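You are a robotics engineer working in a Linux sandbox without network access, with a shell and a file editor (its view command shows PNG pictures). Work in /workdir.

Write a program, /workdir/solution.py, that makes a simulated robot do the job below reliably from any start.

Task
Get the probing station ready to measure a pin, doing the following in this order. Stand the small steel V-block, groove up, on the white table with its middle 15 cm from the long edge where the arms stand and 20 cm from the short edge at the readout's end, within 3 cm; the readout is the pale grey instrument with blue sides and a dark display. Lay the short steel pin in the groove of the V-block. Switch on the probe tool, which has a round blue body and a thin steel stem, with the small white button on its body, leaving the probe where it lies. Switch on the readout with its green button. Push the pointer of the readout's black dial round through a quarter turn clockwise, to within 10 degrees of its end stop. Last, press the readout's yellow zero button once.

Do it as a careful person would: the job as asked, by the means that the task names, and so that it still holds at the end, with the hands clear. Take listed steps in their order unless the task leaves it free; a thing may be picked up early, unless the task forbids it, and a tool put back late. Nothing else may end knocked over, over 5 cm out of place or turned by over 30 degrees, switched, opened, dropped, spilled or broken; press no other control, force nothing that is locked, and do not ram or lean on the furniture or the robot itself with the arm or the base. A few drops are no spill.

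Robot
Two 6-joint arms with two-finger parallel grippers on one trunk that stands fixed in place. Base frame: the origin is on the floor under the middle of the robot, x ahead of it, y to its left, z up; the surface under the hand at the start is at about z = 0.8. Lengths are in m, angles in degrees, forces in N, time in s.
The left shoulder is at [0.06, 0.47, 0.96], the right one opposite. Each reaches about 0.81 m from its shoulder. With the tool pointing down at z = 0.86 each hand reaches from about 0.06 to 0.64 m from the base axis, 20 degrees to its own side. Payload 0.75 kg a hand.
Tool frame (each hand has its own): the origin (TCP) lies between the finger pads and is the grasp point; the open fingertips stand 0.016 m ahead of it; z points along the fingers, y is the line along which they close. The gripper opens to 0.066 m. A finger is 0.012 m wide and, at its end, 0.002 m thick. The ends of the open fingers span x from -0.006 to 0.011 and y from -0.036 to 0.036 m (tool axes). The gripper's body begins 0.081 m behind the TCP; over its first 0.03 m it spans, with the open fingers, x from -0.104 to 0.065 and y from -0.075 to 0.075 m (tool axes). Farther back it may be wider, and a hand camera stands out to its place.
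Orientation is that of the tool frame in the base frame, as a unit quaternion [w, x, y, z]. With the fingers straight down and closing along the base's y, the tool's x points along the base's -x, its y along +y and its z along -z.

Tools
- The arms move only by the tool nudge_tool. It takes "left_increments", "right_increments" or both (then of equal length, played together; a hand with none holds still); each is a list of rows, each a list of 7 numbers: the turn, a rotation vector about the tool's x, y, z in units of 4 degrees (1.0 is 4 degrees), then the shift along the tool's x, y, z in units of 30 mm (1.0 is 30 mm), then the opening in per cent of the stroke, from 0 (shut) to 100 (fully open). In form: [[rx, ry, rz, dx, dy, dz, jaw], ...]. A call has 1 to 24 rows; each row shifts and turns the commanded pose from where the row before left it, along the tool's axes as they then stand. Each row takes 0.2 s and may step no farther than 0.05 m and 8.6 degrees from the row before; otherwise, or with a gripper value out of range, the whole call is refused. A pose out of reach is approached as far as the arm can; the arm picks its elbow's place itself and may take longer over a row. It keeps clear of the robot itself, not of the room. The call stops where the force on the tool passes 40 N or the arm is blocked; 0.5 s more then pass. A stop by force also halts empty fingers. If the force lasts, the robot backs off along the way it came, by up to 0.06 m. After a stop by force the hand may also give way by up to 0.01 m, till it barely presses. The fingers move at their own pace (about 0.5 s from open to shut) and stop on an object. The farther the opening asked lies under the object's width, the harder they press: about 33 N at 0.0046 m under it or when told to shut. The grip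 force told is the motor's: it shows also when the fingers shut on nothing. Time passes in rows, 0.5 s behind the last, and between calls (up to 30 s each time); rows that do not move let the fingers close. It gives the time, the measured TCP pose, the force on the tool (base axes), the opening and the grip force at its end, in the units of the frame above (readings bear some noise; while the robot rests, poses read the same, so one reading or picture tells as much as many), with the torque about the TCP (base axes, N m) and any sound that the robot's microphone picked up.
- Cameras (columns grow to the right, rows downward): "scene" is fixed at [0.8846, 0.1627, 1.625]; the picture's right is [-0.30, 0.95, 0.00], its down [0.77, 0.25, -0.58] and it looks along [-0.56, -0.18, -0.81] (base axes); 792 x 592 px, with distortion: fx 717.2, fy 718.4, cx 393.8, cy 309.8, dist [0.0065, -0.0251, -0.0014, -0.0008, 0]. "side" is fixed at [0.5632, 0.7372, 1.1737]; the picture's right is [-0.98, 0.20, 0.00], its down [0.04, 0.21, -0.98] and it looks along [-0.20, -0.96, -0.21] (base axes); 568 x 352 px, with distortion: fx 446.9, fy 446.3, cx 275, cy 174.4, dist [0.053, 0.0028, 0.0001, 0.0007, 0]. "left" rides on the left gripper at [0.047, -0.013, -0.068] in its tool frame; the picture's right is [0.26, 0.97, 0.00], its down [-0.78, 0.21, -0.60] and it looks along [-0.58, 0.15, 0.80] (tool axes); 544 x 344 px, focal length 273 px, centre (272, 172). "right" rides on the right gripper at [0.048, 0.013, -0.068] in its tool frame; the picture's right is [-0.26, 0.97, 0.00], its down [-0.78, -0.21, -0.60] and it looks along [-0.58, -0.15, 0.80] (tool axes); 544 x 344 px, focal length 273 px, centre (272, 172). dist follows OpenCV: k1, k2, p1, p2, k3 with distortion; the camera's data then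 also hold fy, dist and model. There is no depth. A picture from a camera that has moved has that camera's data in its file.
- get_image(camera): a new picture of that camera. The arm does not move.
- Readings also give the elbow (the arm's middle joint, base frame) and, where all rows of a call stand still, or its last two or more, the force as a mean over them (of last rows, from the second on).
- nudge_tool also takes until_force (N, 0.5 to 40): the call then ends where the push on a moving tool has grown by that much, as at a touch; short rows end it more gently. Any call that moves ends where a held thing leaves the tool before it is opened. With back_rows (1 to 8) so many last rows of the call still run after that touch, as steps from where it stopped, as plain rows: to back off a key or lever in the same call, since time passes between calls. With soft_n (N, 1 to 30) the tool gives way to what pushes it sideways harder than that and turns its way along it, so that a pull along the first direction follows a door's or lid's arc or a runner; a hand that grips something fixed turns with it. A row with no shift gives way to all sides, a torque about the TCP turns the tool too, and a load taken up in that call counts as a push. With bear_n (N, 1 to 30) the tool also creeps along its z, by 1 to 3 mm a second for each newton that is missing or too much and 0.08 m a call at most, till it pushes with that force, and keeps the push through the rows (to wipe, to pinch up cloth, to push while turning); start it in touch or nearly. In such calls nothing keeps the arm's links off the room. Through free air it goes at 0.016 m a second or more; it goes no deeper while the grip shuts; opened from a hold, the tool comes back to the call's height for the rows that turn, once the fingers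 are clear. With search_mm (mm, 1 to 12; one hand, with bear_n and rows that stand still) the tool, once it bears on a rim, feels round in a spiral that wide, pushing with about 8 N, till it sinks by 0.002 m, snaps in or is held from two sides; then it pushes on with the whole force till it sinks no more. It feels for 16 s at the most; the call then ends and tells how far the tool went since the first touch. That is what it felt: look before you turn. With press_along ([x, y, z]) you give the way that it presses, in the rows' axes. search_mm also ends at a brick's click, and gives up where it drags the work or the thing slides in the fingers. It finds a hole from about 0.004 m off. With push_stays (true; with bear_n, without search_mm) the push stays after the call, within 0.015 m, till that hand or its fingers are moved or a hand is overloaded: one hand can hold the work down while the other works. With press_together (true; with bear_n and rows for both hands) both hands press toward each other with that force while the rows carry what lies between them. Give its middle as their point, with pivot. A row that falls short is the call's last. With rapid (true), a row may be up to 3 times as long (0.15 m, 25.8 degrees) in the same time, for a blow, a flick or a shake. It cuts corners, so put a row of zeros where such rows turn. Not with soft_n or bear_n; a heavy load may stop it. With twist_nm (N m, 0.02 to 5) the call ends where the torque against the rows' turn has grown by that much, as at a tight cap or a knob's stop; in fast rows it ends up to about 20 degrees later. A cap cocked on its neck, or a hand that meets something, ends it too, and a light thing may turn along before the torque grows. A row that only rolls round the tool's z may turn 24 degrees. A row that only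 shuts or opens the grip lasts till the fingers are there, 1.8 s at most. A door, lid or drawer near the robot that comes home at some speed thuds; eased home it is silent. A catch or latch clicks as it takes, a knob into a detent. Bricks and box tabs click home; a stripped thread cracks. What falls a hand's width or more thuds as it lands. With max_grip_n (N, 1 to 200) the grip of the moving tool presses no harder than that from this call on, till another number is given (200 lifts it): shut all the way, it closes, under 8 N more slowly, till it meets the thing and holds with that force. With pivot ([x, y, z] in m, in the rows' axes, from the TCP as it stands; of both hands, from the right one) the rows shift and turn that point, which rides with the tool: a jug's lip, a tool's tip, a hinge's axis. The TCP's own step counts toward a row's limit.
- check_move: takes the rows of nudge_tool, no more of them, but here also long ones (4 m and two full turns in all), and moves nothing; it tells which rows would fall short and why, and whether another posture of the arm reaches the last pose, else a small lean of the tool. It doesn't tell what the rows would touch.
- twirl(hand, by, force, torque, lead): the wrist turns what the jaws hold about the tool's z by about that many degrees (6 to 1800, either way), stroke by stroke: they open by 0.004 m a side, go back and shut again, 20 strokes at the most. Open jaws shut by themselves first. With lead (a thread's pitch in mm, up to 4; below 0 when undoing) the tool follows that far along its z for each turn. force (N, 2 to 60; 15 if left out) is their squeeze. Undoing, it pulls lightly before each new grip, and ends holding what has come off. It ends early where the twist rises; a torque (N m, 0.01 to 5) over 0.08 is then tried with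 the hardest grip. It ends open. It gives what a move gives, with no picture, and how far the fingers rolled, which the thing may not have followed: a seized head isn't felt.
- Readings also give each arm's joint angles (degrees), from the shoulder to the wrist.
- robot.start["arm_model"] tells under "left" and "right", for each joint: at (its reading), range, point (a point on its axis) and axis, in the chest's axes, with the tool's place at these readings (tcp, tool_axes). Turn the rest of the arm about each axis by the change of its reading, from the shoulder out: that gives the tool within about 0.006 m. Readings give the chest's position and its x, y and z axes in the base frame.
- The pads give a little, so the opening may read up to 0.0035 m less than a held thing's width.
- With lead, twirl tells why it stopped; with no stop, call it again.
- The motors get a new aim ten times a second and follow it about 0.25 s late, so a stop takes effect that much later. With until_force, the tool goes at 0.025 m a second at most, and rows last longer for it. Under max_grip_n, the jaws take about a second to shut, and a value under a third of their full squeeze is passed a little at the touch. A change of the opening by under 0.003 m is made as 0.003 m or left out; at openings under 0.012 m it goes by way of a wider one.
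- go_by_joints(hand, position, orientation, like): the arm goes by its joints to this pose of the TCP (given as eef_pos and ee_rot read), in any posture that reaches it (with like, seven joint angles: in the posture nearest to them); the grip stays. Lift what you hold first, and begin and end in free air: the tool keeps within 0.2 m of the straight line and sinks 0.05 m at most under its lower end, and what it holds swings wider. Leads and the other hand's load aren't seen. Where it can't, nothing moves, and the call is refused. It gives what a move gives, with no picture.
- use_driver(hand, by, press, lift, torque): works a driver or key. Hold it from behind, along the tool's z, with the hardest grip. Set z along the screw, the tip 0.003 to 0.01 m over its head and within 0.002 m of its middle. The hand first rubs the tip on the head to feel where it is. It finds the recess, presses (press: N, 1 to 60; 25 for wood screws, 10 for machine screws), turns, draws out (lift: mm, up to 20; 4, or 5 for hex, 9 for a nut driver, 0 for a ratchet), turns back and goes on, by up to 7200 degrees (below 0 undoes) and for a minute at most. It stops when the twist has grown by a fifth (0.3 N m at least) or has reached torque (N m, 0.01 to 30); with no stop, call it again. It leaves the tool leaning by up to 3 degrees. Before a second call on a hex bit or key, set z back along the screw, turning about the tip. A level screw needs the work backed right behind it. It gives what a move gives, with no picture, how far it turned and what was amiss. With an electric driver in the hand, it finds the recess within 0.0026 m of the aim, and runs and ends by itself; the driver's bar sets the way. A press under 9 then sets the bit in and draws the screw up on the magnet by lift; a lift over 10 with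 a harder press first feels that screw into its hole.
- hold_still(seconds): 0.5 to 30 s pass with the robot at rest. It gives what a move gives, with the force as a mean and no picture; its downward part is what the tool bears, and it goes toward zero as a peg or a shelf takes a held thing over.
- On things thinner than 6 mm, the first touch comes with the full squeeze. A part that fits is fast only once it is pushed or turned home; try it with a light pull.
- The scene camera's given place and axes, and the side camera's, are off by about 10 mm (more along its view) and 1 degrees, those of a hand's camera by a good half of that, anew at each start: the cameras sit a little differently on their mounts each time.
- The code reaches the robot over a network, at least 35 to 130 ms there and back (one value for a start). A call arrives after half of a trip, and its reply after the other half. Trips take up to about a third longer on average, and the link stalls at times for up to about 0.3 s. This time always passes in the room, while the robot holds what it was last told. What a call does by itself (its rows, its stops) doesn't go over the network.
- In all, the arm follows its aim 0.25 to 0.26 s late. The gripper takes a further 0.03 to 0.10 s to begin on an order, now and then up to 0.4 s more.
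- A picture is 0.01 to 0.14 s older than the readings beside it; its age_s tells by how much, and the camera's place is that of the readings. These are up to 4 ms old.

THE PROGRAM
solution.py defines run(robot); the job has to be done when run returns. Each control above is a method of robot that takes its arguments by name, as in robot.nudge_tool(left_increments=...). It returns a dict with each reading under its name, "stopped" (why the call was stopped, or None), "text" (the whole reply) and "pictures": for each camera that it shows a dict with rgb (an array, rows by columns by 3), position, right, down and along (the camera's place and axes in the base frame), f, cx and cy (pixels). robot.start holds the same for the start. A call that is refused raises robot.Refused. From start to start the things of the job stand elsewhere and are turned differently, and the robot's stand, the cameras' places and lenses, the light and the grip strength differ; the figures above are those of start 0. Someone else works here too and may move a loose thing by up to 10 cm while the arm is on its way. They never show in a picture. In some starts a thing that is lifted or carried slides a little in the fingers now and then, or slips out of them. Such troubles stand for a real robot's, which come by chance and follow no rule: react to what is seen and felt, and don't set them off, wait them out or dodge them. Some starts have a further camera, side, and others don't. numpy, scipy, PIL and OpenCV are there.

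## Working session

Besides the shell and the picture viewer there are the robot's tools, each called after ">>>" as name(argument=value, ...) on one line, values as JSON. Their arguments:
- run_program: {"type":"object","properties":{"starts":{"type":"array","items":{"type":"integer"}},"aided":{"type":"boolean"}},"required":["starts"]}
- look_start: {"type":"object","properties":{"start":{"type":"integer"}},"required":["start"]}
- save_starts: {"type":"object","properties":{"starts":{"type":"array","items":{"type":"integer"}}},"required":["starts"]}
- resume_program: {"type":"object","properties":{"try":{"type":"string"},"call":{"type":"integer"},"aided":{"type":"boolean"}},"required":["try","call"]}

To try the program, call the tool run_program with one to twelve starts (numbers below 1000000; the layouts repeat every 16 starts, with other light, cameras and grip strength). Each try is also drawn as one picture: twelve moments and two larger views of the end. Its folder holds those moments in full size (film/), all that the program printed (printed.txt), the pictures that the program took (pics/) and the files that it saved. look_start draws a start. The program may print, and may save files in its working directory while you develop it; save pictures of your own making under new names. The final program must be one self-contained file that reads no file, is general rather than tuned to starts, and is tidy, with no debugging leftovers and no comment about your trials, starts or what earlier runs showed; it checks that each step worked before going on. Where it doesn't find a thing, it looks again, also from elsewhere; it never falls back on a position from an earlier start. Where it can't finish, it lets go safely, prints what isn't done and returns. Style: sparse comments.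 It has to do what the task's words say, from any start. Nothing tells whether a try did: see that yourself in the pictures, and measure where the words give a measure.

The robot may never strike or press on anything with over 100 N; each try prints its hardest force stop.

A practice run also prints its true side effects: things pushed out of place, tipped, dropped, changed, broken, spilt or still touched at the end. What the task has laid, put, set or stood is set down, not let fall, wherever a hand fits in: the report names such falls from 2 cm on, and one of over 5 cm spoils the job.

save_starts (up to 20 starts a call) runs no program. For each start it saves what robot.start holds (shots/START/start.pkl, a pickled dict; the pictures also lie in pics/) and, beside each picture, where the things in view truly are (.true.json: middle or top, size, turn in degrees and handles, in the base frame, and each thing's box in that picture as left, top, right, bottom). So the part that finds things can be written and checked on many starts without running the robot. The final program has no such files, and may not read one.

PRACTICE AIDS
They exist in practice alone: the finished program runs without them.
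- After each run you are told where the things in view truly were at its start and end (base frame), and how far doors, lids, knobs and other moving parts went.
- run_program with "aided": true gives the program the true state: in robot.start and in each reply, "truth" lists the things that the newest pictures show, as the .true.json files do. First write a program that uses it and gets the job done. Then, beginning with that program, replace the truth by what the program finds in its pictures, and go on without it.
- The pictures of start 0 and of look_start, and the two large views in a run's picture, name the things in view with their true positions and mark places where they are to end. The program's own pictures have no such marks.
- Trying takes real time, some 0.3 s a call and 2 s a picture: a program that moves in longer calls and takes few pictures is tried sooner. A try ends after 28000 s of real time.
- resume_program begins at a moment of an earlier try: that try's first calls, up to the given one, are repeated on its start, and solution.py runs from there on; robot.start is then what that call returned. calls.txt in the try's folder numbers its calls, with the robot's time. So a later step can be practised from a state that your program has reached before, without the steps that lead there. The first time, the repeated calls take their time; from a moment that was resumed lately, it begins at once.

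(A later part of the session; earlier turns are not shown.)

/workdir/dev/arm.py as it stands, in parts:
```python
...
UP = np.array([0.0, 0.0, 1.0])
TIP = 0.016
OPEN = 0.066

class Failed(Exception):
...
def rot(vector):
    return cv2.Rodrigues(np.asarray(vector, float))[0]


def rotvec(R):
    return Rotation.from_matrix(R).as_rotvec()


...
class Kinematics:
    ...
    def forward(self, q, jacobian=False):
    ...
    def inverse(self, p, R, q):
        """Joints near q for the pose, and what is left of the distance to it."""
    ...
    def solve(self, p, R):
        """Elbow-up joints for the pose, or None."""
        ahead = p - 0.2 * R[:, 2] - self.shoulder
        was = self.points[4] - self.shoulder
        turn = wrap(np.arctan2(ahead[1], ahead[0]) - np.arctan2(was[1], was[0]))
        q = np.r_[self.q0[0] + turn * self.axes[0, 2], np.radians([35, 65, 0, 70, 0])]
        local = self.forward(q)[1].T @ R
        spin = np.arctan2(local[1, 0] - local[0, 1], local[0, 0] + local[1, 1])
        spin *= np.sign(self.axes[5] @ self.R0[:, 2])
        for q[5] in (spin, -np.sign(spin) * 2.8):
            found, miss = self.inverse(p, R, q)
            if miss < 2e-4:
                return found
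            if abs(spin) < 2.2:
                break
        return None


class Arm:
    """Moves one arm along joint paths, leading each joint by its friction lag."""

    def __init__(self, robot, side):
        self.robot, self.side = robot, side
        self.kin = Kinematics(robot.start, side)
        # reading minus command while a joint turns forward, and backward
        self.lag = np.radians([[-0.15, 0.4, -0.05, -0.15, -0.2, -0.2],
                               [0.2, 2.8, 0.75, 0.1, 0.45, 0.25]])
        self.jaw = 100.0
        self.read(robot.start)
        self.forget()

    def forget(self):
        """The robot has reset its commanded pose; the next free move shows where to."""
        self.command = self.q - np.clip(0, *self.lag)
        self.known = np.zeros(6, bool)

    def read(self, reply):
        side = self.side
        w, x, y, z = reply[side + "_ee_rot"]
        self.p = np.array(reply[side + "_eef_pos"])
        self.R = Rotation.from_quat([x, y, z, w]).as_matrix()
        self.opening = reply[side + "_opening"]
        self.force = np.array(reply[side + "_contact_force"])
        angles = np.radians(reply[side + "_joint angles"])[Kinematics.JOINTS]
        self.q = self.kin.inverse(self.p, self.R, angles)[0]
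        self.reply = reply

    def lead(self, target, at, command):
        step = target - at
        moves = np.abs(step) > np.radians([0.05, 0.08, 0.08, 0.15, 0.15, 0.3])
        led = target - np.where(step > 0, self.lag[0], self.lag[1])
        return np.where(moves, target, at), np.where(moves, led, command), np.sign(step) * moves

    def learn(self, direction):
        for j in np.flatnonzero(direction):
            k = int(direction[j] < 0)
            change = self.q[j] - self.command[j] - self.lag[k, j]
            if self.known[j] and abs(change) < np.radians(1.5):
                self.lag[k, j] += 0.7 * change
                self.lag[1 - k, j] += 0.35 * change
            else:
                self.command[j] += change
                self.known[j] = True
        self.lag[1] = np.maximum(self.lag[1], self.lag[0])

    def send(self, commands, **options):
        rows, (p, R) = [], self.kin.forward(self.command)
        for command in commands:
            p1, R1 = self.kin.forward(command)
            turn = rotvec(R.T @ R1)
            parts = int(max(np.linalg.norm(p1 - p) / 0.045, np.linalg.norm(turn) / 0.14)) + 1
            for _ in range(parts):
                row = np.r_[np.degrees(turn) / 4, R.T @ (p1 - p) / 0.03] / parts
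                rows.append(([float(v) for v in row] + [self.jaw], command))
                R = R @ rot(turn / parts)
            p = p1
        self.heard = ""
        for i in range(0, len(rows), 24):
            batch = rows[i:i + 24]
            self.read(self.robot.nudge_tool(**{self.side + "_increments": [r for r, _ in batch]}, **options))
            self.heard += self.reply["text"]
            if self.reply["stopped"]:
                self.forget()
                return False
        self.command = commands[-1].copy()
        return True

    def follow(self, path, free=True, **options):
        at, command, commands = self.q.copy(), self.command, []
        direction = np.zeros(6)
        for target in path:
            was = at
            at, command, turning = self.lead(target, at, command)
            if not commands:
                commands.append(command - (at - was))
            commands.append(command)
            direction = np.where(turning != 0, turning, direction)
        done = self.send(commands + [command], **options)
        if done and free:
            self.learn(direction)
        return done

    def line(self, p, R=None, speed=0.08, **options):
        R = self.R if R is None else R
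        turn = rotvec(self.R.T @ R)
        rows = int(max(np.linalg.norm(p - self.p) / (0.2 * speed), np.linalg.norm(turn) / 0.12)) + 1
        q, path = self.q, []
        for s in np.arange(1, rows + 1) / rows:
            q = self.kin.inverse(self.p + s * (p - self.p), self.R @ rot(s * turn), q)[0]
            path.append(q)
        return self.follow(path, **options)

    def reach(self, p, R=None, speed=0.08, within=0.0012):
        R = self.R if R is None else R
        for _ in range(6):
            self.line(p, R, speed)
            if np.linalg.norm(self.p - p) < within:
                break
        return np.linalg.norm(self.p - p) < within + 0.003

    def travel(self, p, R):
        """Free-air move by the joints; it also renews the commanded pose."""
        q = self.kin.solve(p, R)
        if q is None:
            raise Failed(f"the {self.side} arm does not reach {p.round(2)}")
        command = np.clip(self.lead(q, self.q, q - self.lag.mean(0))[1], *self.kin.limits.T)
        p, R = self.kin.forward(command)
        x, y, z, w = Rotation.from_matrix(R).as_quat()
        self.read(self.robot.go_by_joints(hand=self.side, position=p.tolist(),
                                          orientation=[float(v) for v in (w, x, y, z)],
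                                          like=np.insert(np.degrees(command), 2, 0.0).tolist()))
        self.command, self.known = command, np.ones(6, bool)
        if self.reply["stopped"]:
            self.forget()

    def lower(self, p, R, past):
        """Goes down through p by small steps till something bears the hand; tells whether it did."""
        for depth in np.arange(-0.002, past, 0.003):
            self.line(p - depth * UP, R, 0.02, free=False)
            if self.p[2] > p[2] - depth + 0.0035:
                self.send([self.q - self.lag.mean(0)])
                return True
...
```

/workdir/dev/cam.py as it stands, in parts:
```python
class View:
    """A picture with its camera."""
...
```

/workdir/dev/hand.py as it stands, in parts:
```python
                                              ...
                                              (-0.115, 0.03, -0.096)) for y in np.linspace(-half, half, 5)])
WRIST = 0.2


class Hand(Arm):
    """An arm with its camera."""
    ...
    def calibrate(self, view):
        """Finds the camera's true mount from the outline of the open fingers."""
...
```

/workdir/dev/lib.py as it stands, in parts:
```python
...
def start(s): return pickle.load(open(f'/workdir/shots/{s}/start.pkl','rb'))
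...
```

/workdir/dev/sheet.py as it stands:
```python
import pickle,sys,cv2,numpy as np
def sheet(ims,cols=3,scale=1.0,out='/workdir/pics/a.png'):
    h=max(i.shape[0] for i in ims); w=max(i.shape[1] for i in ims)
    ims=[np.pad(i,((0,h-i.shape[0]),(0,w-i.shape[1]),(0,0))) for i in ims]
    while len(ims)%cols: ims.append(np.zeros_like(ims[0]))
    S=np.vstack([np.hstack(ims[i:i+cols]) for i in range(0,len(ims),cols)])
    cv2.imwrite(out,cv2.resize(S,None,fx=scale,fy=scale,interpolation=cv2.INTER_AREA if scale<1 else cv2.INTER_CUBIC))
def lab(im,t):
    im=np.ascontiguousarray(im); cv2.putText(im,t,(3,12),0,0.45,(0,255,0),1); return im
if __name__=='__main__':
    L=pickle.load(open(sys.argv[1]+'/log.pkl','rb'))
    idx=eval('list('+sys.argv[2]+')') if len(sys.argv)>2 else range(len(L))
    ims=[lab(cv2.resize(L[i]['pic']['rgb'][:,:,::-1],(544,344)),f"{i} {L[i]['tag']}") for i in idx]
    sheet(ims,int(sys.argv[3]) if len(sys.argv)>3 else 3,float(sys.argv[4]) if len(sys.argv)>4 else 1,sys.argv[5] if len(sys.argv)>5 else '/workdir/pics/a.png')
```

```bash
cd /workdir && cat runs/008_start0/trace.txt | cut -c1-170
```

```text
    find_panel #-1 [0.9169 0.656  0.068  0.    ]
    find_corner #-1 (array([0.2385, 0.2587, 0.8   ]), np.float64(0.026179938779914945), True)
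      travel r [ 0.28 -0.47  1.14] err [-3.7  0.4  7. ] q [ -0. -26.  98.   0. 106.  -0.] F [11.  1. 12.] op 0.066
      travel l [0.238 0.259 1.   ] err [ 0.1 -0.5  7.2] q [ 50. -16. 117.   0.  77.   7.] F [ 10. -10.   4.] op 0.066
      grip 0.066 -> 0.066
      line l [0.238 0.259 0.89 ] err [ 1.2 -1.7  5.7] q [ 50.  -6. 130.   0.  55.   6.] F [ 2. -2.  7.] op 0.066
  look #0 left t=6.6 mount [5.5 1.8 1.7] 0.99
    find_corner #0 (array([0.2267, 0.2808, 0.8   ]), np.float64(0.026179938779914945), True)
    find_probe #0 (np.float32(0.8739115), array([0.521, 0.2  , 0.867]))
SURVEY goal [0.3819 0.0848 0.8   ] shift [-0.0118  0.0221  0.    ] block [429.2 -97.2  90.    0.    0.    0. ] pin [320.  -39.6   0.    0.    0.    0. ] probe [0.521 0.2 
PLAN right tilt 32 turn 0 heading 60 to [0.382 0.085] cost 4.8
      line l [0.24  0.257 0.936] err [-1.3 -0.4  4.1] q [ 50. -11. 126.   0.  63.   6.] F [ 2. -0. -9.] op 0.066
      line l [0.238 0.257 1.   ] err [-0.3  0.3  0.6] q [ 50. -15. 118.   0.  76.   6.] F [  0.  -3. -10.] op 0.066
      travel l [0.28 0.47 1.14] err [-0.9 -0.4  1.2] q [  0. -25.  99.   0. 106.  -0.] F [ 2. -2. -9.] op 0.066
      travel r [ 0.429 -0.144  1.   ] err [-0.3 -1.4  1.2] q [ 31.  15.  87.  30.  63. -70.] F [-14.  -9.  -3.] op 0.066
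      grip 0.066 -> 0.066
      line r [ 0.429 -0.144  0.921] err [1.  0.6 0.4] q [ 31.  20.  96.  35.  52. -78.] F [4. 1. 7.] op 0.066
  look #1 right t=21.2 mount [11.2 -0.9 -2.4] 0.46
    measure_block #1 [ 426.2 -117.8   88.1   -2.7   -1.9   -1.4] share 0.84
      grip 0.066 -> 0.066
      line r [ 0.426 -0.128  0.872] err [-0.5  0.6 -0.6] q [ 33.  25.  98.  39.  44. -81.] F [3. 0. 6.] op 0.066
  look #2 right t=23.8 mount [6.8 0.6 5.9] 0.75
    measure_block #2 [ 424.5 -110.4   88.4   -5.3   -2.    -0.6] share 0.80
      line r [ 0.424 -0.11   0.855] err [-1.7  0.2  0.3] q [ 35.  28.  96.  39.  42. -80.] F [-12. -11.   3.] op 0.066
      line r [ 0.424 -0.11   0.82 ] err [0.  0.  0.9] q [ 35.  33.  97.  44.  39. -85.] F [3. 1. 6.] op 0.066
      line r [ 0.424 -0.11   0.82 ] err [ 0.  -0.3  0.4] q [ 35.  33.  97.  43.  38. -85.] F [3. 1. 5.] op 0.066
      grip 0 -> 0.0398
      line r [ 0.424 -0.11   0.84 ] err [-2.8 -2.3 -6.7] q [ 35.  31.  97.  40.  41. -82.] F [ -2.  -1. -16.] op 0.0398
      line r [ 0.424 -0.11   0.84 ] err [ 1.4  0.1 -1. ] q [ 35.  30.  97.  41.  40. -82.] F [  8.   5. -12.] op 0.0398
      line r [0.382 0.085 0.84 ] err [-2.4 -4.1 -5.1] q [60. 46. 67.  1. 35. -1.] F [-13. -23.   0.] op 0.0398
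      line r [0.382 0.085 0.84 ] err [ 1.1 -0.5 -1.5] q [60. 47. 65.  0. 36.  0.] F [-13. -25.  -3.] op 0.0398
      line r [0.382 0.085 0.822] err [-1.2 -0.   0.7] q [60. 48. 66. -0. 35.  0.] F [-4. -7.  4.] op 0.0398
      line r [0.382 0.085 0.819] err [-0.1  0.9  3.2] q [60. 48. 66. -0. 34. -0.] F [-3. -4.  4.] op 0.0398
      line r [0.382 0.085 0.816] err [0.5 1.6 6.3] q [60. 48. 66.  0. 33. -0.] F [1. 3. 8.] op 0.0398
      grip 0.066 -> 0.0657
      line r [0.383 0.088 0.873] err [0.2 1.4 8. ] q [60. 44. 64. -0. 40. -0.] F [ -2.  -2. -10.] op 0.0657
  look #3 right t=48.0 mount [6.8 0.6 5.9] 0.75
    measure_block #3 [385.   86.8  60.2  -4.3  -1.2  -1.5] share 0.87
PLAN left tilt 8 turn 0 heading 240 to [0.385 0.087] cost 3.6
DONE stand_block t=48.0
PLAN left tilt 8 turn 0 heading 240 to [0.385 0.087] cost 3.6
      line r [0.383 0.089 0.921] err [0.5 0.8 3.9] q [60. 41. 59. -0. 46. -0.] F [-1. -2. -9.] op 0.0657
      line r [0.37  0.066 1.   ] err [0.9 2.4 5. ] q [60. 32. 60.  0. 54. -1.] F [ 7. 12. -3.] op 0.0657
      travel r [ 0.28 -0.47  1.14] err [-3.8 -0.5  6.5] q [  0. -26.  98.  -0. 106.   0.] F [11.  1.  9.] op 0.0657
      travel l [0.288 0.016 1.   ] err [ 0.6 -1.1 -8.3] q [66. 30. 61. -7. 87. 66.] F [-9. 21. -6.] op 0.066
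      grip 0.066 -> 0.066
      line l [ 0.31  -0.034  0.926] err [ -2.1   1.2 -10.6] q [66. 44. 50. -7. 84. 67.] F [-12.  26.  -3.] op 0.066
  look #4 left t=58.7 mount [5.5 1.8 1.7] 0.99
    measure_pin #4 [315.2 -50.4  -2.    0.    0.    0. ] [0.63 0.08]
      grip 0.066 -> 0.066
      line l [ 0.318 -0.05   0.847] err [ 4.3 -6.3  1.6] q [66. 54. 44. -7. 78. 66.] F [-8. 17.  2.] op 0.066
  look #5 left t=61.0 mount [5.5 1.8 1.7] 0.99
    measure_pin #5 [316.4 -51.6   0.    0.    0.    0. ] [0.52 0.02]
      grip 0.028 -> 0.0281
      line l [ 0.322 -0.052  0.835] err [-2.3  4.4 -5.1] q [66. 53. 50. -7. 74. 67.] F [ 14. -32.  -2.] op 0.0281
      line l [ 0.322 -0.052  0.835] err [ 2.7 -6.1 10.1] q [66. 53. 47. -7. 75. 67.] F [-12.  30.  -0.] op 0.0281
      line l [ 0.322 -0.052  0.835] err [ 1.6 -2.8  1.9] q [66. 54. 47. -8. 76. 68.] F [ 3. -6.  5.] op 0.0281
      line l [ 0.322 -0.052  0.835] err [-0.1  1.  -3.1] q [66. 54. 47. -8. 76. 67.] F [ 15. -30.  -2.] op 0.0281
      line l [ 0.322 -0.052  0.835] err [-0.4  1.4 -2.9] q [66. 54. 48. -8. 76. 67.] F [ 12. -25.  -5.] op 0.0281
      line l [ 0.322 -0.052  0.835] err [-0.3  0.8 -0.4] q [66. 54. 47. -8. 76. 67.] F [-1.  3. -9.] op 0.0281
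      line l [ 0.322 -0.052  0.823] err [ 0.4 -1.3  4.4] q [66. 54. 47. -8. 75. 68.] F [ 1. -0.  5.] op 0.0281
      grip 0 -> 0.0
      grip 0.028 -> 0.0281
      line l [ 0.322 -0.054  0.877] err [-0.6  0.8 -0.6] q [66. 51. 44. -7. 81. 67.] F [-2.  3. -9.] op 0.0281
      grip 0.066 -> 0.066
  look #6 left t=80.2 mount [5.5 1.8 1.7] 0.99
    measure_block #6 None share 0.00
DONE lay_pin t=80.2
      line l [ 0.32  -0.048  0.921] err [-0.7  1.6  1. ] q [66. 48. 42. -7. 86. 66.] F [ -0.   1. -10.] op 0.066
      line l [0.292 0.014 1.   ] err [-2.   3.  -3.6] q [66. 28. 62. -7. 86. 66.] F [ 11. -24.   4.] op 0.066
      travel l [0.504 0.21  1.   ] err [ -4.7   3.3 -23.4] q [30. 23. 75.  0. 71. -0.] F [ 20. -13.   3.] op 0.066
      grip 0.066 -> 0.066
      line l [0.504 0.21  0.982] err [ -6.    1.6 -16.8] q [31. 23. 77.  0. 68.  0.] F [15. -8.  4.] op 0.066
  look #7 left t=88.9 mount [5.5 1.8 1.7] 0.99
    find_probe #7 (np.float32(0.8221911), array([0.522, 0.191, 0.867]))
      grip 0.066 -> 0.066
      line l [0.521 0.192 0.919] err [ 2.4  1.2 -0.9] q [31. 29. 78. -0. 58.  1.] F [3. 0. 6.] op 0.066
  look #8 left t=90.6 mount [5.5 1.8 1.7] 0.99
    find_probe #8 (np.float32(0.8729886), array([0.522, 0.192, 0.867]))
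      grip 0 -> 0.0
      line l [0.526 0.189 0.897] err [-1.3 -1.  -1.7] q [31. 31. 78. -0. 56.  1.] F [-13.   8.   0.] op 0.0
      line l [0.526 0.189 0.897] err [ 0.6 -1.6 -1. ] q [31. 31. 78. -0. 55.  1.] F [14. -9. -1.] op 0.0
      line l [0.526 0.189 0.897] err [ 0.5 -1.3 -1.3] q [31. 31. 78. -0. 55.  1.] F [ 17. -11.  -1.] op 0.0
      line l [0.526 0.189 0.897] err [ 1.1  0.  -1.1] q [31. 31. 78. -0. 55.  1.] F [ 15. -10.   0.] op 0.0
      line l [0.526 0.189 0.897] err [-0.7  0.2 -3.2] q [31. 31. 78. -0. 55.  1.] F [ 22. -12.  -1.] op 0.0
      line l [0.526 0.189 0.897] err [ 2.4 -1.8  5.7] q [31. 31. 77. -0. 56.  1.] F [-0.  1. -9.] op 0.0
      line l [0.526 0.189 0.884] err [-0.6 -0.9  3.1] q [31. 31. 79. -0. 53.  1.] F [ 2. -0.  7.] op 0.0
      line l [0.526 0.189 0.881] err [ 5.8 -2.7  8.3] q [31. 32. 78. -0. 53.  1.] F [-17.  11.  -1.] op 0.0
      line l [0.526 0.189 0.878] err [ 3.6 -1.3  4.9] q [31. 32. 79. -0. 52.  1.] F [14. -8. 13.] op 0.0 CLICK
      line l [0.526 0.189 0.91 ] err [ 1.4 -0.1  2.8] q [31. 30. 77. -0. 57.  1.] F [-2.  1. -9.] op 0.0
  look #9 left t=107.7 mount [5.5 1.8 1.7] 0.99
DONE switch_probe t=107.7
      line l [0.528 0.189 0.953] err [-0.3 -0.3  2.4] q [31. 27. 73. -0. 63.  1.] F [ -1.   1. -10.] op 0.0
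      line l [0.528 0.189 1.   ] err [-1.6  0.6 -0.3] q [31. 26. 66. -0. 70.  1.] F [  0.   1. -10.] op 0.0
      travel l [0.549 0.176 1.   ] err [ -3.1   9.  -28.8] q [  37.   18.   98.  -50.   25. -118.] F [ 16. -11.  -2.] op 0.0
      grip 0.066 -> 0.066
      line l [0.549 0.176 0.994] err [  1.2   4.6 -14.7] q [  37.   18.   97.  -52.   24. -116.] F [ 0. -1. -4.] op 0.066
  look #10 left t=116.7 mount [5.5 1.8 1.7] 0.99
    find_panel #10 [0.9343 0.6562 0.0801 0.0524]
    measure_panel #10 [654.7  80.   -0.1  -1.   -0.2   0.4] share 0.68
      grip 0.066 -> 0.066
      line l [0.588 0.21  0.952] err [ 0.   3.7 -8.7] q [  30.   23.   97.  -58.   15. -114.] F [-13.   8.   4.] op 0.066
  look #11 left t=118.4 mount [5.5 1.8 1.7] 0.99
    measure_panel #11 [654.9  80.5  -0.1   0.7  -1.    2.2] share 0.70
      grip 0 -> 0.0
      line l [0.638 0.197 0.942] err [-0.8  5.3 -4.5] q [  29.   32.   83.  -43.   18. -130.] F [-11.   6.   4.] op 0.0
      line l [0.638 0.197 0.942] err [-2.9 -0.2 -8.2] q [  29.   32.   84.  -43.   15. -130.] F [15. -9. -3.] op 0.0
      line l [0.638 0.197 0.942] err [ 1.3  1.  -0.2] q [  29.   32.   83.  -42.   17. -131.] F [-4.  3. -6.] op 0.0
      line l [0.638 0.197 0.942] err [-1.8 -1.5 -4.1] q [  29.   32.   84.  -45.   16. -128.] F [12. -9. -4.] op 0.0
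      line l [0.638 0.197 0.942] err [2.2 1.3 1.9] q [  28.   32.   82.  -41.   17. -132.] F [-4.  4. -6.] op 0.0
      line l [0.638 0.197 0.942] err [-0.2 -0.1 -0.7] q [  29.   32.   83.  -43.   16. -130.] F [ 15. -10.  -3.] op 0.0
      line l [0.638 0.197 0.929] err [ 0.4 -1.3  2. ] q [  29.   33.   84.  -48.   15. -125.] F [ 2. -1.  6.] op 0.0
      line l [0.638 0.197 0.926] err [1.  0.  3.2] q [  29.   33.   84.  -50.   15. -123.] F [-2.  2.  5.] op 0.0 CLICK
      line l [0.638 0.197 0.955] err [-1.3 -0.7 -4.9] q [  29.   31.   82.  -39.   18. -134.] F [ 0. -0. -8.] op 0.0
DONE switch_readout t=133.6
      grip 0.066 -> 0.0656
      line l [0.593 0.108 0.964] err [-1.5  2.4  1.8] q [  40.   32.   77.  -48.   28. -120.] F [-14.  15.   0.] op 0.0656
  look #12 left t=137.3 mount [5.5 1.8 1.7] 0.99
    measure_panel #12 [654.1  79.6   0.7  -1.6   0.5  -0.6] share 0.79
    dial_angle #12 -1 0.350
      grip 0 -> 0.0
      line l [0.632 0.061 0.955] err [-3.5 -1.5  0.3] q [  42.   46.   54.  -39.   35. -130.] F [-21.  21.  -2.] op 0.0
      line l [0.632 0.061 0.955] err [-3.2 -2.6  0.6] q [  42.   46.   53.  -39.   35. -130.] F [-22.  19.  -1.] op 0.0
      line l [0.632 0.061 0.955] err [-1.  -1.  -0.8] q [  41.   47.   52.  -37.   36. -133.] F [-21.  19.  -1.] op 0.0
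      line l [0.632 0.061 0.933] err [-0.4  2.5 -4.9] q [  41.   48.   56.  -42.   33. -127.] F [ 3. -4.  6.] op 0.0
      line l [0.632 0.061 0.933] err [ 0.7  1.3 -0.1] q [  41.   48.   55.  -42.   33. -127.] F [-18.  18.  -1.] op 0.0
      line l [0.632 0.061 0.933] err [ 1.4 -0.3  2. ] q [  41.   48.   54.  -41.   33. -128.] F [-20.  21.   0.] op 0.0
      line l [0.632 0.061 0.933] err [-1.  -0.2 -3.9] q [  41.   48.   55.  -41.   33. -128.] F [ 22. -19.  -3.] op 0.0
      line l [0.632 0.061 0.933] err [-1.  -0.4 -3.9] q [  42.   48.   55.  -41.   33. -127.] F [ 22. -20.  -3.] op 0.0
      line l [0.632 0.061 0.933] err [ 0.  -0.3 -0.1] q [  41.   48.   55.  -41.   33. -128.] F [ 2. -2. -8.] op 0.0
      line l [0.616 0.079 0.932] err [ 2.3  0.3 -1.7] q [  41.   43.   65.  -47.   29. -121.] F [ 21. -18.  -4.] op 0.0
      line l [0.618 0.08  0.96 ] err [-0.2 -3.4 -0.3] q [  41.   41.   63.  -41.   32. -128.] F [-2. -0. -9.] op 0.0
      grip 0.066 -> 0.0656
      line l [0.592 0.107 0.962] err [ 1.7  0.6 -1. ] q [  40.   33.   77.  -49.   27. -119.] F [ 17. -17.  -3.] op 0.0656
  look #13 left t=166.3 mount [5.5 1.8 1.7] 0.99
    measure_panel #13 [654.5  79.6   0.6  -1.4   0.4  -0.6] share 0.79
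    dial_angle #13 2 0.361
      grip 0 -> 0.0
      line l [0.632 0.061 0.955] err [-0.4 -2.8  2. ] q [  42.   47.   52.  -37.   36. -132.] F [-21.  20.  -1.] op 0.0
      line l [0.632 0.061 0.955] err [-2.7 -0.6 -2.9] q [  42.   46.   54.  -38.   35. -131.] F [ 23. -23.  -3.] op 0.0
      line l [0.632 0.061 0.955] err [ 0.7 -1.3  4.5] q [  41.   47.   53.  -38.   36. -131.] F [-17.  15.  -0.] op 0.0
      line l [0.632 0.061 0.955] err [-0.4 -0.1 -0.6] q [  41.   47.   53.  -38.   36. -131.] F [-3.  2.  2.] op 0.0
      line l [0.632 0.061 0.933] err [1.2 0.8 2.4] q [  41.   48.   55.  -41.   34. -128.] F [ 2. -1.  5.] op 0.0
      line l [0.632 0.061 0.933] err [ 0.6  1.1 -1.4] q [  41.   48.   55.  -42.   33. -127.] F [ 22. -21.  -2.] op 0.0
      line l [0.632 0.061 0.933] err [ 0.5 -0.2  0.3] q [  41.   48.   55.  -42.   33. -127.] F [-3.  2. -7.] op 0.0
      line l [0.615 0.083 0.931] err [ 2.2  2.  -2.3] q [  41.   42.   67.  -48.   28. -119.] F [ 19. -16.  -6.] op 0.0
      line l [0.617 0.085 0.958] err [-0.6  4.  -4.2] q [  40.   39.   67.  -43.   30. -126.] F [-0.  1. -9.] op 0.0
      grip 0.066 -> 0.066
      line l [0.592 0.107 0.962] err [ 1.3  2.7 -0.8] q [  40.   33.   77.  -50.   28. -117.] F [ 19. -16.  -3.] op 0.066
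  look #14 left t=192.4 mount [5.5 1.8 1.7] 0.99
    measure_panel #14 [654.4  79.6   0.7  -1.4   0.5  -0.5] share 0.80
    dial_angle #14 22 0.646
      grip 0 -> 0.0
      line l [0.624 0.064 0.955] err [-3.4 -1.  -3. ] q [  42.   44.   58.  -40.   34. -129.] F [-19.  20.  -1.] op 0.0
      line l [0.624 0.064 0.955] err [-2.  -1.5 -1.2] q [  42.   44.   57.  -40.   34. -129.] F [-19.  19.   0.] op 0.0
      line l [0.624 0.064 0.955] err [-0.  -0.6 -0.5] q [  42.   45.   57.  -39.   34. -129.] F [-18.  17.  -0.] op 0.0
      line l [0.624 0.064 0.933] err [-0.9  0.7  0.9] q [  42.   45.   60.  -45.   32. -124.] F [ 4. -4.  6.] op 0.0
      line l [0.624 0.064 0.933] err [ 0.3  0.2 -1.6] q [  42.   46.   59.  -44.   32. -124.] F [-18.  18.  -0.] op 0.0
      line l [0.624 0.064 0.933] err [-0.  -0.2 -0.5] q [  42.   46.   59.  -43.   32. -125.] F [ 19. -19.  -5.] op 0.0
      line l [0.621 0.087 0.933] err [1.7 1.1 1. ] q [  40.   42.   66.  -46.   28. -122.] F [ 21. -16.  -6.] op 0.0
      line l [0.622 0.088 0.964] err [-0.2  0.1 -1.8] q [  40.   40.   64.  -41.   31. -129.] F [ 1.  0. -9.] op 0.0
      grip 0.066 -> 0.066
      line l [0.592 0.107 0.962] err [3.3 1.3 4.2] q [  40.   33.   76.  -48.   28. -120.] F [ 17. -17.  -4.] op 0.066
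  look #15 left t=216.3 mount [5.5 1.8 1.7] 0.99
    measure_panel #15 [654.2  79.4   0.7  -1.4   0.5  -0.6] share 0.83
    dial_angle #15 47 0.477
      grip 0 -> 0.0
      line l [0.616 0.071 0.955] err [-0.7 -0.  -2.6] q [  42.   42.   63.  -44.   32. -125.] F [-18.  18.  -1.] op 0.0
      line l [0.616 0.071 0.955] err [-0.7 -0.4 -1.8] q [  42.   42.   62.  -41.   33. -127.] F [-16.  14.  -1.] op 0.0
      line l [0.616 0.071 0.933] err [-0.4  1.2  0.5] q [  42.   43.   64.  -46.   30. -122.] F [ 4. -5.  6.] op 0.0
      line l [0.616 0.071 0.933] err [ 1.3  0.5 -1. ] q [  42.   43.   64.  -47.   30. -121.] F [-18.  17.   3.] op 0.0
      line l [0.616 0.071 0.933] err [ 0.5 -0.2  3. ] q [  42.   43.   64.  -46.   30. -121.] F [10. -9. -8.] op 0.0
      line l [0.616 0.071 0.933] err [-0.4 -0.6 -2.4] q [  42.   43.   64.  -46.   30. -122.] F [-17.  16.   2.] op 0.0
      line l [0.616 0.071 0.933] err [ 0.5 -0.8  1.5] q [  42.   43.   64.  -46.   30. -122.] F [ 12. -12.  -6.] op 0.0
      line l [0.616 0.071 0.933] err [-1.5  1.4 -1.3] q [  42.   43.   64.  -46.   30. -121.] F [ 20. -18.  -4.] op 0.0
      line l [0.619 0.088 0.934] err [ 1.4 -1.1  2.8] q [  40.   41.   67.  -46.   28. -122.] F [ 19. -17.  -5.] op 0.0
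      line l [0.621 0.086 0.967] err [-0.8 -1.9 -1.4] q [  40.   40.   64.  -40.   32. -129.] F [ 1. -0. -8.] op 0.0
      grip 0.066 -> 0.0659
      line l [0.592 0.107 0.962] err [ 3.2 -0.2  3.1] q [  40.   33.   76.  -49.   28. -119.] F [ 18. -16.  -2.] op 0.0659
  look #16 left t=240.9 mount [5.5 1.8 1.7] 0.99
    measure_panel #16 [654.1  79.4   0.6  -1.5   0.4  -0.6] share 0.83
    dial_angle #16 47 0.455
      grip 0 -> 0.0
      line l [0.616 0.071 0.955] err [-2.5 -1.   0.6] q [  42.   42.   62.  -43.   33. -126.] F [-18.  17.  -0.] op 0.0
      line l [0.616 0.071 0.955] err [-1.2  0.6 -0.3] q [  42.   42.   62.  -42.   33. -126.] F [-18.  16.  -0.] op 0.0
      line l [0.616 0.071 0.933] err [ 1.1  0.2 -0.2] q [  42.   43.   63.  -46.   31. -122.] F [ 4. -4.  6.] op 0.0
      line l [0.621 0.086 0.933] err [ 0.4 -0.8 -0.5] q [  40.   42.   66.  -46.   28. -122.] F [ 18. -15.  -6.] op 0.0
      line l [0.621 0.085 0.963] err [-1.3 -1.7 -0.4] q [  40.   40.   64.  -40.   31. -129.] F [ 0. -1. -8.] op 0.0
      grip 0.066 -> 0.066
      line l [0.592 0.106 0.962] err [2.  0.7 1.8] q [  40.   33.   77.  -48.   27. -120.] F [ 18. -16.  -3.] op 0.066
  look #17 left t=259.4 mount [5.5 1.8 1.7] 0.99
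    measure_panel #17 [654.3  79.9   0.6  -1.8   0.5  -0.6] share 0.81
    dial_angle #17 47 0.485
      grip 0 -> 0.0
      line l [0.616 0.071 0.955] err [-1.7 -0.4  0.5] q [  42.   41.   63.  -42.   32. -126.] F [-18.  17.   0.] op 0.0
      line l [0.616 0.071 0.933] err [-1.7 -0.1 -3.2] q [  42.   43.   64.  -47.   31. -120.] F [ 4. -3.  6.] op 0.0
      line l [0.616 0.071 0.933] err [ 2.1 -2.   5.6] q [  42.   43.   63.  -46.   30. -122.] F [-3.  2. -8.] op 0.0
      line l [0.616 0.071 0.933] err [-0.6 -0.4 -1.2] q [  42.   43.   64.  -47.   30. -121.] F [ 20. -17.  -3.] op 0.0
      line l [0.616 0.071 0.933] err [-0.2  0.1 -0.9] q [  42.   43.   64.  -47.   30. -121.] F [ 4. -4. -8.] op 0.0
      line l [0.621 0.086 0.932] err [ 0.4 -0.9 -0.7] q [  40.   42.   66.  -47.   28. -122.] F [ 20. -16.  -5.] op 0.0
      line l [0.621 0.086 0.962] err [-0.9 -1.1  0.5] q [  40.   40.   64.  -41.   32. -128.] F [-1.  2. -9.] op 0.0
      line l [0.62  0.084 1.002] err [-3.5 -0.2 -1.1] q [  41.   38.   59.  -35.   37. -136.] F [ -1.   0. -10.] op 0.0
      line l [0.614 0.086 1.001] err [-1.7  0.3 -1.4] q [  41.   37.   62.  -35.   36. -135.] F [ 21. -22.   1.] op 0.0
      travel l [0.28 0.47 1.14] err [-2.5  1.7 14.1] q [ -0. -24.  96.  -0. 108.   0.] F [12. -2.  8.] op 0.0
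```

```bash
cd /workdir && export OMP_NUM_THREADS=1 && python3 dev/looks.py 8 '[10,11,12,14,15,17]' 3 1.0 && ls runs/008_start0 runs/008_start0/film
```

```text
runs/008_start0:
calls.txt
film
film.png
log.pkl
pics
printed.txt
solution.py
trace.txt

runs/008_start0/film:
00_0s.png
01_19s.png
02_38s.png
03_63s.png
04_80s.png
05_98s.png
06_117s.png
07_139s.png
08_166s.png
09_209s.png
10_248s.png
11_282s.png
```

View /workdir/pics/a.png

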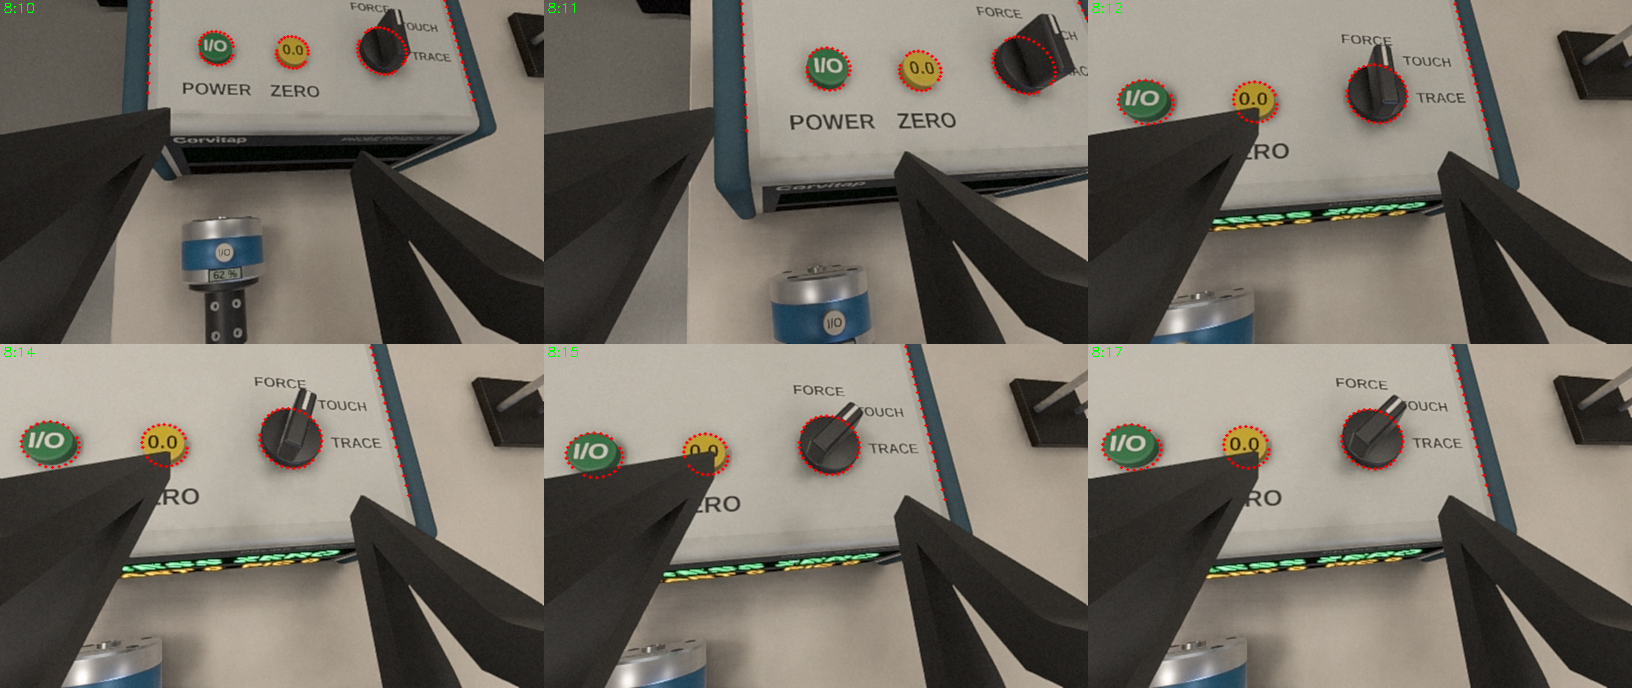

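```bash
cd /workdir && python3 - <<'E'
s=open('dev/arm.py').read()
i=s.index('class Arm:')
s=s[:i]+'''class Arm:
    """Moves one arm along joint paths, leading each joint by its friction lag."""

    def __init__(self, robot, side):
        self.robot, self.side = robot, side
        self.kin = Kinematics(robot.start, side)
        self.jaw, self.heard = 100.0, ""
        self.read(robot.start)
        self.command = self.q

    def read(self, reply):
        side = self.side
        w, x, y, z = reply[side + "_ee_rot"]
        self.p = np.array(reply[side + "_eef_pos"])
        self.R = Rotation.from_quat([x, y, z, w]).as_matrix()
        self.opening = reply[side + "_opening"]
        self.force = np.array(reply[side + "_contact_force"])
        angles = np.radians(reply[side + "_joint angles"])[Kinematics.JOINTS]
        self.q = self.kin.inverse(self.p, self.R, angles)[0]
        self.reply = reply

    def lag(self, q):
        """Reading minus command of each joint while it turns forward, and backward."""
        p, R, J = self.kin.forward(q, True)
        tool, wrist = -J[2, 1], np.linalg.norm((p - WRIST * R[:, 2] - self.kin.shoulder)[:2])
        return np.radians([[-0.12, -0.51 + 0.83 * tool + 0.56 * wrist, 0.1, -0.1, -0.12, -0.1],
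                           [0.15, 0.17 + 1.37 * tool + 3.59 * wrist, 0.72, 0.1, 0.28, 0.15]])

    def neutral(self, q):
        return q - self.lag(q).mean(0)

    def lead(self, target, at, command):
        step, (forward, backward) = target - at, self.lag(target)
        moves = np.abs(step) > np.radians([0.05, 0.08, 0.08, 0.15, 0.15, 0.3])
        return np.where(moves, target, at), np.where(moves, target - np.where(step > 0, forward, backward), command)

    def jump(self, command):
        """Commands the joints outright."""
        self.command = np.clip(command, *self.kin.limits.T)
        p, R = self.kin.forward(self.command)
        x, y, z, w = Rotation.from_matrix(R).as_quat().tolist()
        self.read(self.robot.go_by_joints(hand=self.side, position=p.tolist(), orientation=[w, x, y, z],
                                          like=np.insert(np.degrees(self.command), 2, 0.0).tolist()))
        return not self.reply["stopped"]

    def send(self, commands):
        rows, (p, R) = [], self.kin.forward(self.command)
        for command in commands:
            p1, R1 = self.kin.forward(command)
            turn = rotvec(R.T @ R1)
            parts = int(max(np.linalg.norm(p1 - p) / 0.045, np.linalg.norm(turn) / 0.14)) + 1
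            for _ in range(parts):
                rows.append((np.r_[np.degrees(turn) / 4, R.T @ (p1 - p) / 0.03] / parts).tolist() + [self.jaw])
                R = R @ rot(turn / parts)
            p = p1
        self.command = commands[-1]
        for i in range(0, len(rows), 24):
            self.read(self.robot.nudge_tool(**{self.side + "_increments": rows[i:i + 24]}))
            self.heard += self.reply["text"]
            if self.reply["stopped"]:
                self.jump(self.neutral(self.q))
                return False
        return True

    def follow(self, path):
        at, command, commands = self.q, self.command, []
        for target in path:
            was = at
            at, command = self.lead(target, at, command)
            if not commands:
                commands.append(command - (at - was))
            commands.append(command)
        return self.send(commands + [command])

    def line(self, p, R=None, speed=0.08):
        R = self.R if R is None else R
        turn = rotvec(self.R.T @ R)
        rows = int(max(np.linalg.norm(p - self.p) / (0.2 * speed), np.linalg.norm(turn) / 0.12)) + 1
        q, path = self.q, []
        for s in np.arange(1, rows + 1) / rows:
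            q = self.kin.inverse(self.p + s * (p - self.p), self.R @ rot(s * turn), q)[0]
            path.append(q)
        return self.follow(path)

    def reach(self, p, R, speed=0.05, within=0.002):
        for _ in range(4):
            self.line(p, R, speed)
            if np.linalg.norm(self.p - p) < within:
                break
        return np.linalg.norm(self.p - p) < within + 0.004

    def travel(self, p, R):
        q = self.kin.solve(p, R)
        if q is None:
            raise Failed(f"the {self.side} arm does not reach {p.round(2)}")
        for _ in range(3):
            if self.jump(self.lead(q, self.q, self.neutral(q))[1]):
                return
        raise Failed(f"the {self.side} arm is held up")

    def lower(self, p, R, past):
        """Goes down through p by small steps till something bears the hand; tells whether it did."""
        for depth in np.arange(0, past, 0.003):
            height = self.p[2]
            self.line(p - depth * UP, R, 0.02)
            if self.p[2] > p[2] - depth + 0.0055 and self.p[2] > height - 0.001:
                self.send([self.neutral(self.q)])
                return True
        return False

    def grip(self, width):
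        jaw = float(np.clip(100 * width / OPEN, 0, 100))
        if jaw != self.jaw:
            self.jaw = jaw
            self.send([self.command] * 4)
'''
s=s.replace("TIP = 0.016\n","TIP, WRIST = 0.016, 0.2\n").replace("p - 0.2 * R[:, 2] - self.shoulder","p - WRIST * R[:, 2] - self.shoulder")
open('dev/arm.py','w').write(s)
s=open('dev/hand.py').read()
s=s.replace("WRIST = 0.2\n","")
open('dev/hand.py','w').write(s)
E
export OMP_NUM_THREADS=1
cat > dev/t_cal.py <<'E'
exec(open('/workdir/dev/lib.py').read())
class Rb: pass
for s in eval(sys.argv[1]):
    r=Rb(); r.start=start(s); out=[]
    for side in ('left','right'):
        h=Hand(r,side); h.mount_share=0
        h.calibrate(View(r.start['pictures'][side]))
        out.append(f'{side} {h.mount_share:.2f} {((h.mount[0]-h.told[0])*1000).round(1)} {np.degrees(rotvec(h.mount[1]@h.told[1].T)).round(1)}')
    print(s,*out)
E
python3 dev/t_cal.py 'range(32)'
```

```text
0 left 0.94 [5.5 1.8 1.6] [-0.3 -0.1  0.6] right 0.89 [6.7 0.6 5.9] [-0.   0.4  0. ]
1 left 0.98 [-4.5 -1.4  3. ] [ 0.3 -0.3 -0.1] right 0.91 [-5.7 -4.1  1.5] [ 0.2 -0.1  0.3]
2 left 0.96 [ 2.3 -0.4 -4.2] [-0.1 -0.1  0. ] right 0.93 [-2.4  2.8  0.1] [ 0.  -0.1  0.2]
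3 left 0.93 [ 0.4  0.6 -0.9] [ 0.1 -0.1 -0.1] right 0.94 [-6.6 -1.5  7.9] [ 0.1 -0.4 -0. ]
4 left 0.86 [ 4.  -5.7  3.2] [ 0.1 -0.1  0. ] right 0.96 [-8.4  0.7 10.7] [-0.4 -0.2  0.4]
5 left 0.90 [4.4 2.  1.9] [ 0.   0.2 -0.4] right 0.99 [ 3.   2.4 -3.1] [-0.5 -0.   0.6]
6 left 0.96 [ 1.  -1.  -4.9] [ 0.2  0.3 -0.1] right 0.99 [ 8.7  1.5 -3.3] [-0.1  0.2  0.4]
7 left 0.94 [ 5.7 -3.1 -4.5] [-0.2 -0.1  0.3] right 1.00 [-5.6 -4.   1.6] [-0.3 -0.   0.1]
8 left 0.99 [-1.2  1.8  5.5] [-0.4  0.3  0.3] right 0.96 [-8.6  3.9  1.2] [-0.5 -0.3  0.3]
9 left 1.00 [-0.5  8.  -2.9] [-0.2 -0.1  0. ] right 0.96 [ 0.9 -2.2 -6.9] [ 0.   0.  -0.4]
10 left 1.00 [ 7.1  2.8 -3.8] [ 0.2  0.2 -0.9] right 0.94 [9.7 2.7 0.3] [-0.2  0.2  0.2]
11 left 0.95 [-5.8 -1.4 -2.6] [ 0.3 -0.3 -0.6] right 0.99 [ 6.   3.7 -7.3] [ 0.3 -0.1 -0.4]
12 left 1.00 [ 0.4 -4.3 -2.5] [ 0.6 -0.1 -0.4] right 1.00 [ 3.9 -2.6 -4.1] [ 0.2  0.  -0.1]
13 left 0.94 [-8.1  1.2 11.7] [-0.1 -0.6  0.1] right 0.96 [3.5 0.1 0.9] [-0.1  0.1  0.1]
14 left 1.00 [-4.1 -0.3 -7.8] [ 0.2  0.3 -0.4] right 0.92 [ 0.8  0.9 -7.1] [-0.4  0.1  0.6]
15 left 0.93 [-5.2 -0.1  1.1] [-0.1  0.1  0.1] right 0.94 [-5.9 -0.1 10.2] [-0.1 -0.5  0.2]
16 left 0.92 [-1.1 -6.9 -1.3] [ 0.3 -0.1  0.2] right 0.96 [-4.9  5.1  9.1] [-0.   0.2 -0.4]
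17 left 0.96 [ 0.2  5.6 -3.1] [-0.  -0.4 -0.3] right 0.90 [ 4.7  2.4 -1.4] [-0.2  0.2  0.1]
18 left 0.96 [1.4 0.1 0.7] [-0.3  0.3  0.2] right 0.92 [ 1.2 -1.3 -2.5] [ 0.2 -0.1 -0. ]
19 left 0.99 [-0.8  5.6  8.8] [-0.1  0.3 -0.2] right 0.90 [ 0.9  5.1 -0.6] [ 0.2  0.1 -0.4]
20 left 0.94 [-7.5  4.7 11.1] [-0.1  0.3 -0.3] right 0.94 [-3.8 -6.6  0.3] [ 0.1 -0.2 -0.4]
21 left 0.90 [-5.1  0.4  8.7] [ 0.   0.3 -0.1] right 1.00 [-2.2  2.4  2.9] [-0.   0.1  0.1]
22 left 0.96 [-6.1  1.4  3.5] [0.  0.1 0. ] right 0.91 [ 3.6 -2.8  7.8] [ 0.1 -0.1  0.1]
23 left 0.88 [0.5 4.3 8.4] [-0.2 -0.2  0.1] right 1.00 [10.   3.5 -7.1] [-0.2  0.2 -0. ]
24 left 0.91 [-1.2  5.8  9.7] [-0.3  0.4  0.2] right 0.95 [-4.7 -6.1 -0.4] [-0.2  0.4  0.2]
25 left 0.98 [-1.6 -0.6  3.8] [0.3 0.3 0. ] right 0.93 [2.7 1.6 2.8] [-0.1  0.1  0.1]
26 left 1.00 [ 0.9  2.6 -3.7] [-0.5  0.2  0.1] right 0.95 [-2.   1.5 12.3] [-0.4 -0.4  0.5]
27 left 0.94 [ 2.8 -3.  -2.7] [ 0.5 -0.4 -0.8] right 0.90 [-1.1 -1.7 10.3] [-0.3  0.1  0.5]
28 left 0.96 [-6.   4.4 10.3] [-0.2  0.4 -0.2] right 1.00 [ 1.9  0.3 -8.3] [-0.2 -0.1  0.2]
29 left 0.91 [ 3.6 -7.6  0.6] [0.  0.3 0.5] right 0.96 [-2.3 -1.   6.6] [-0.  -0.1 -0.1]
30 left 0.96 [ 0.2 -0.2  3.3] [ 0.1 -0.3  0. ] right 0.94 [-4.7  3.5  0.5] [-0.2 -0.2 -0.1]
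31 left 0.91 [-1.5 -0.   4.5] [-0.4 -0.1  0.4] right 1.00 [ 3.8 -2.5 -5.9] [-0.2 -0.3  0.1]
```

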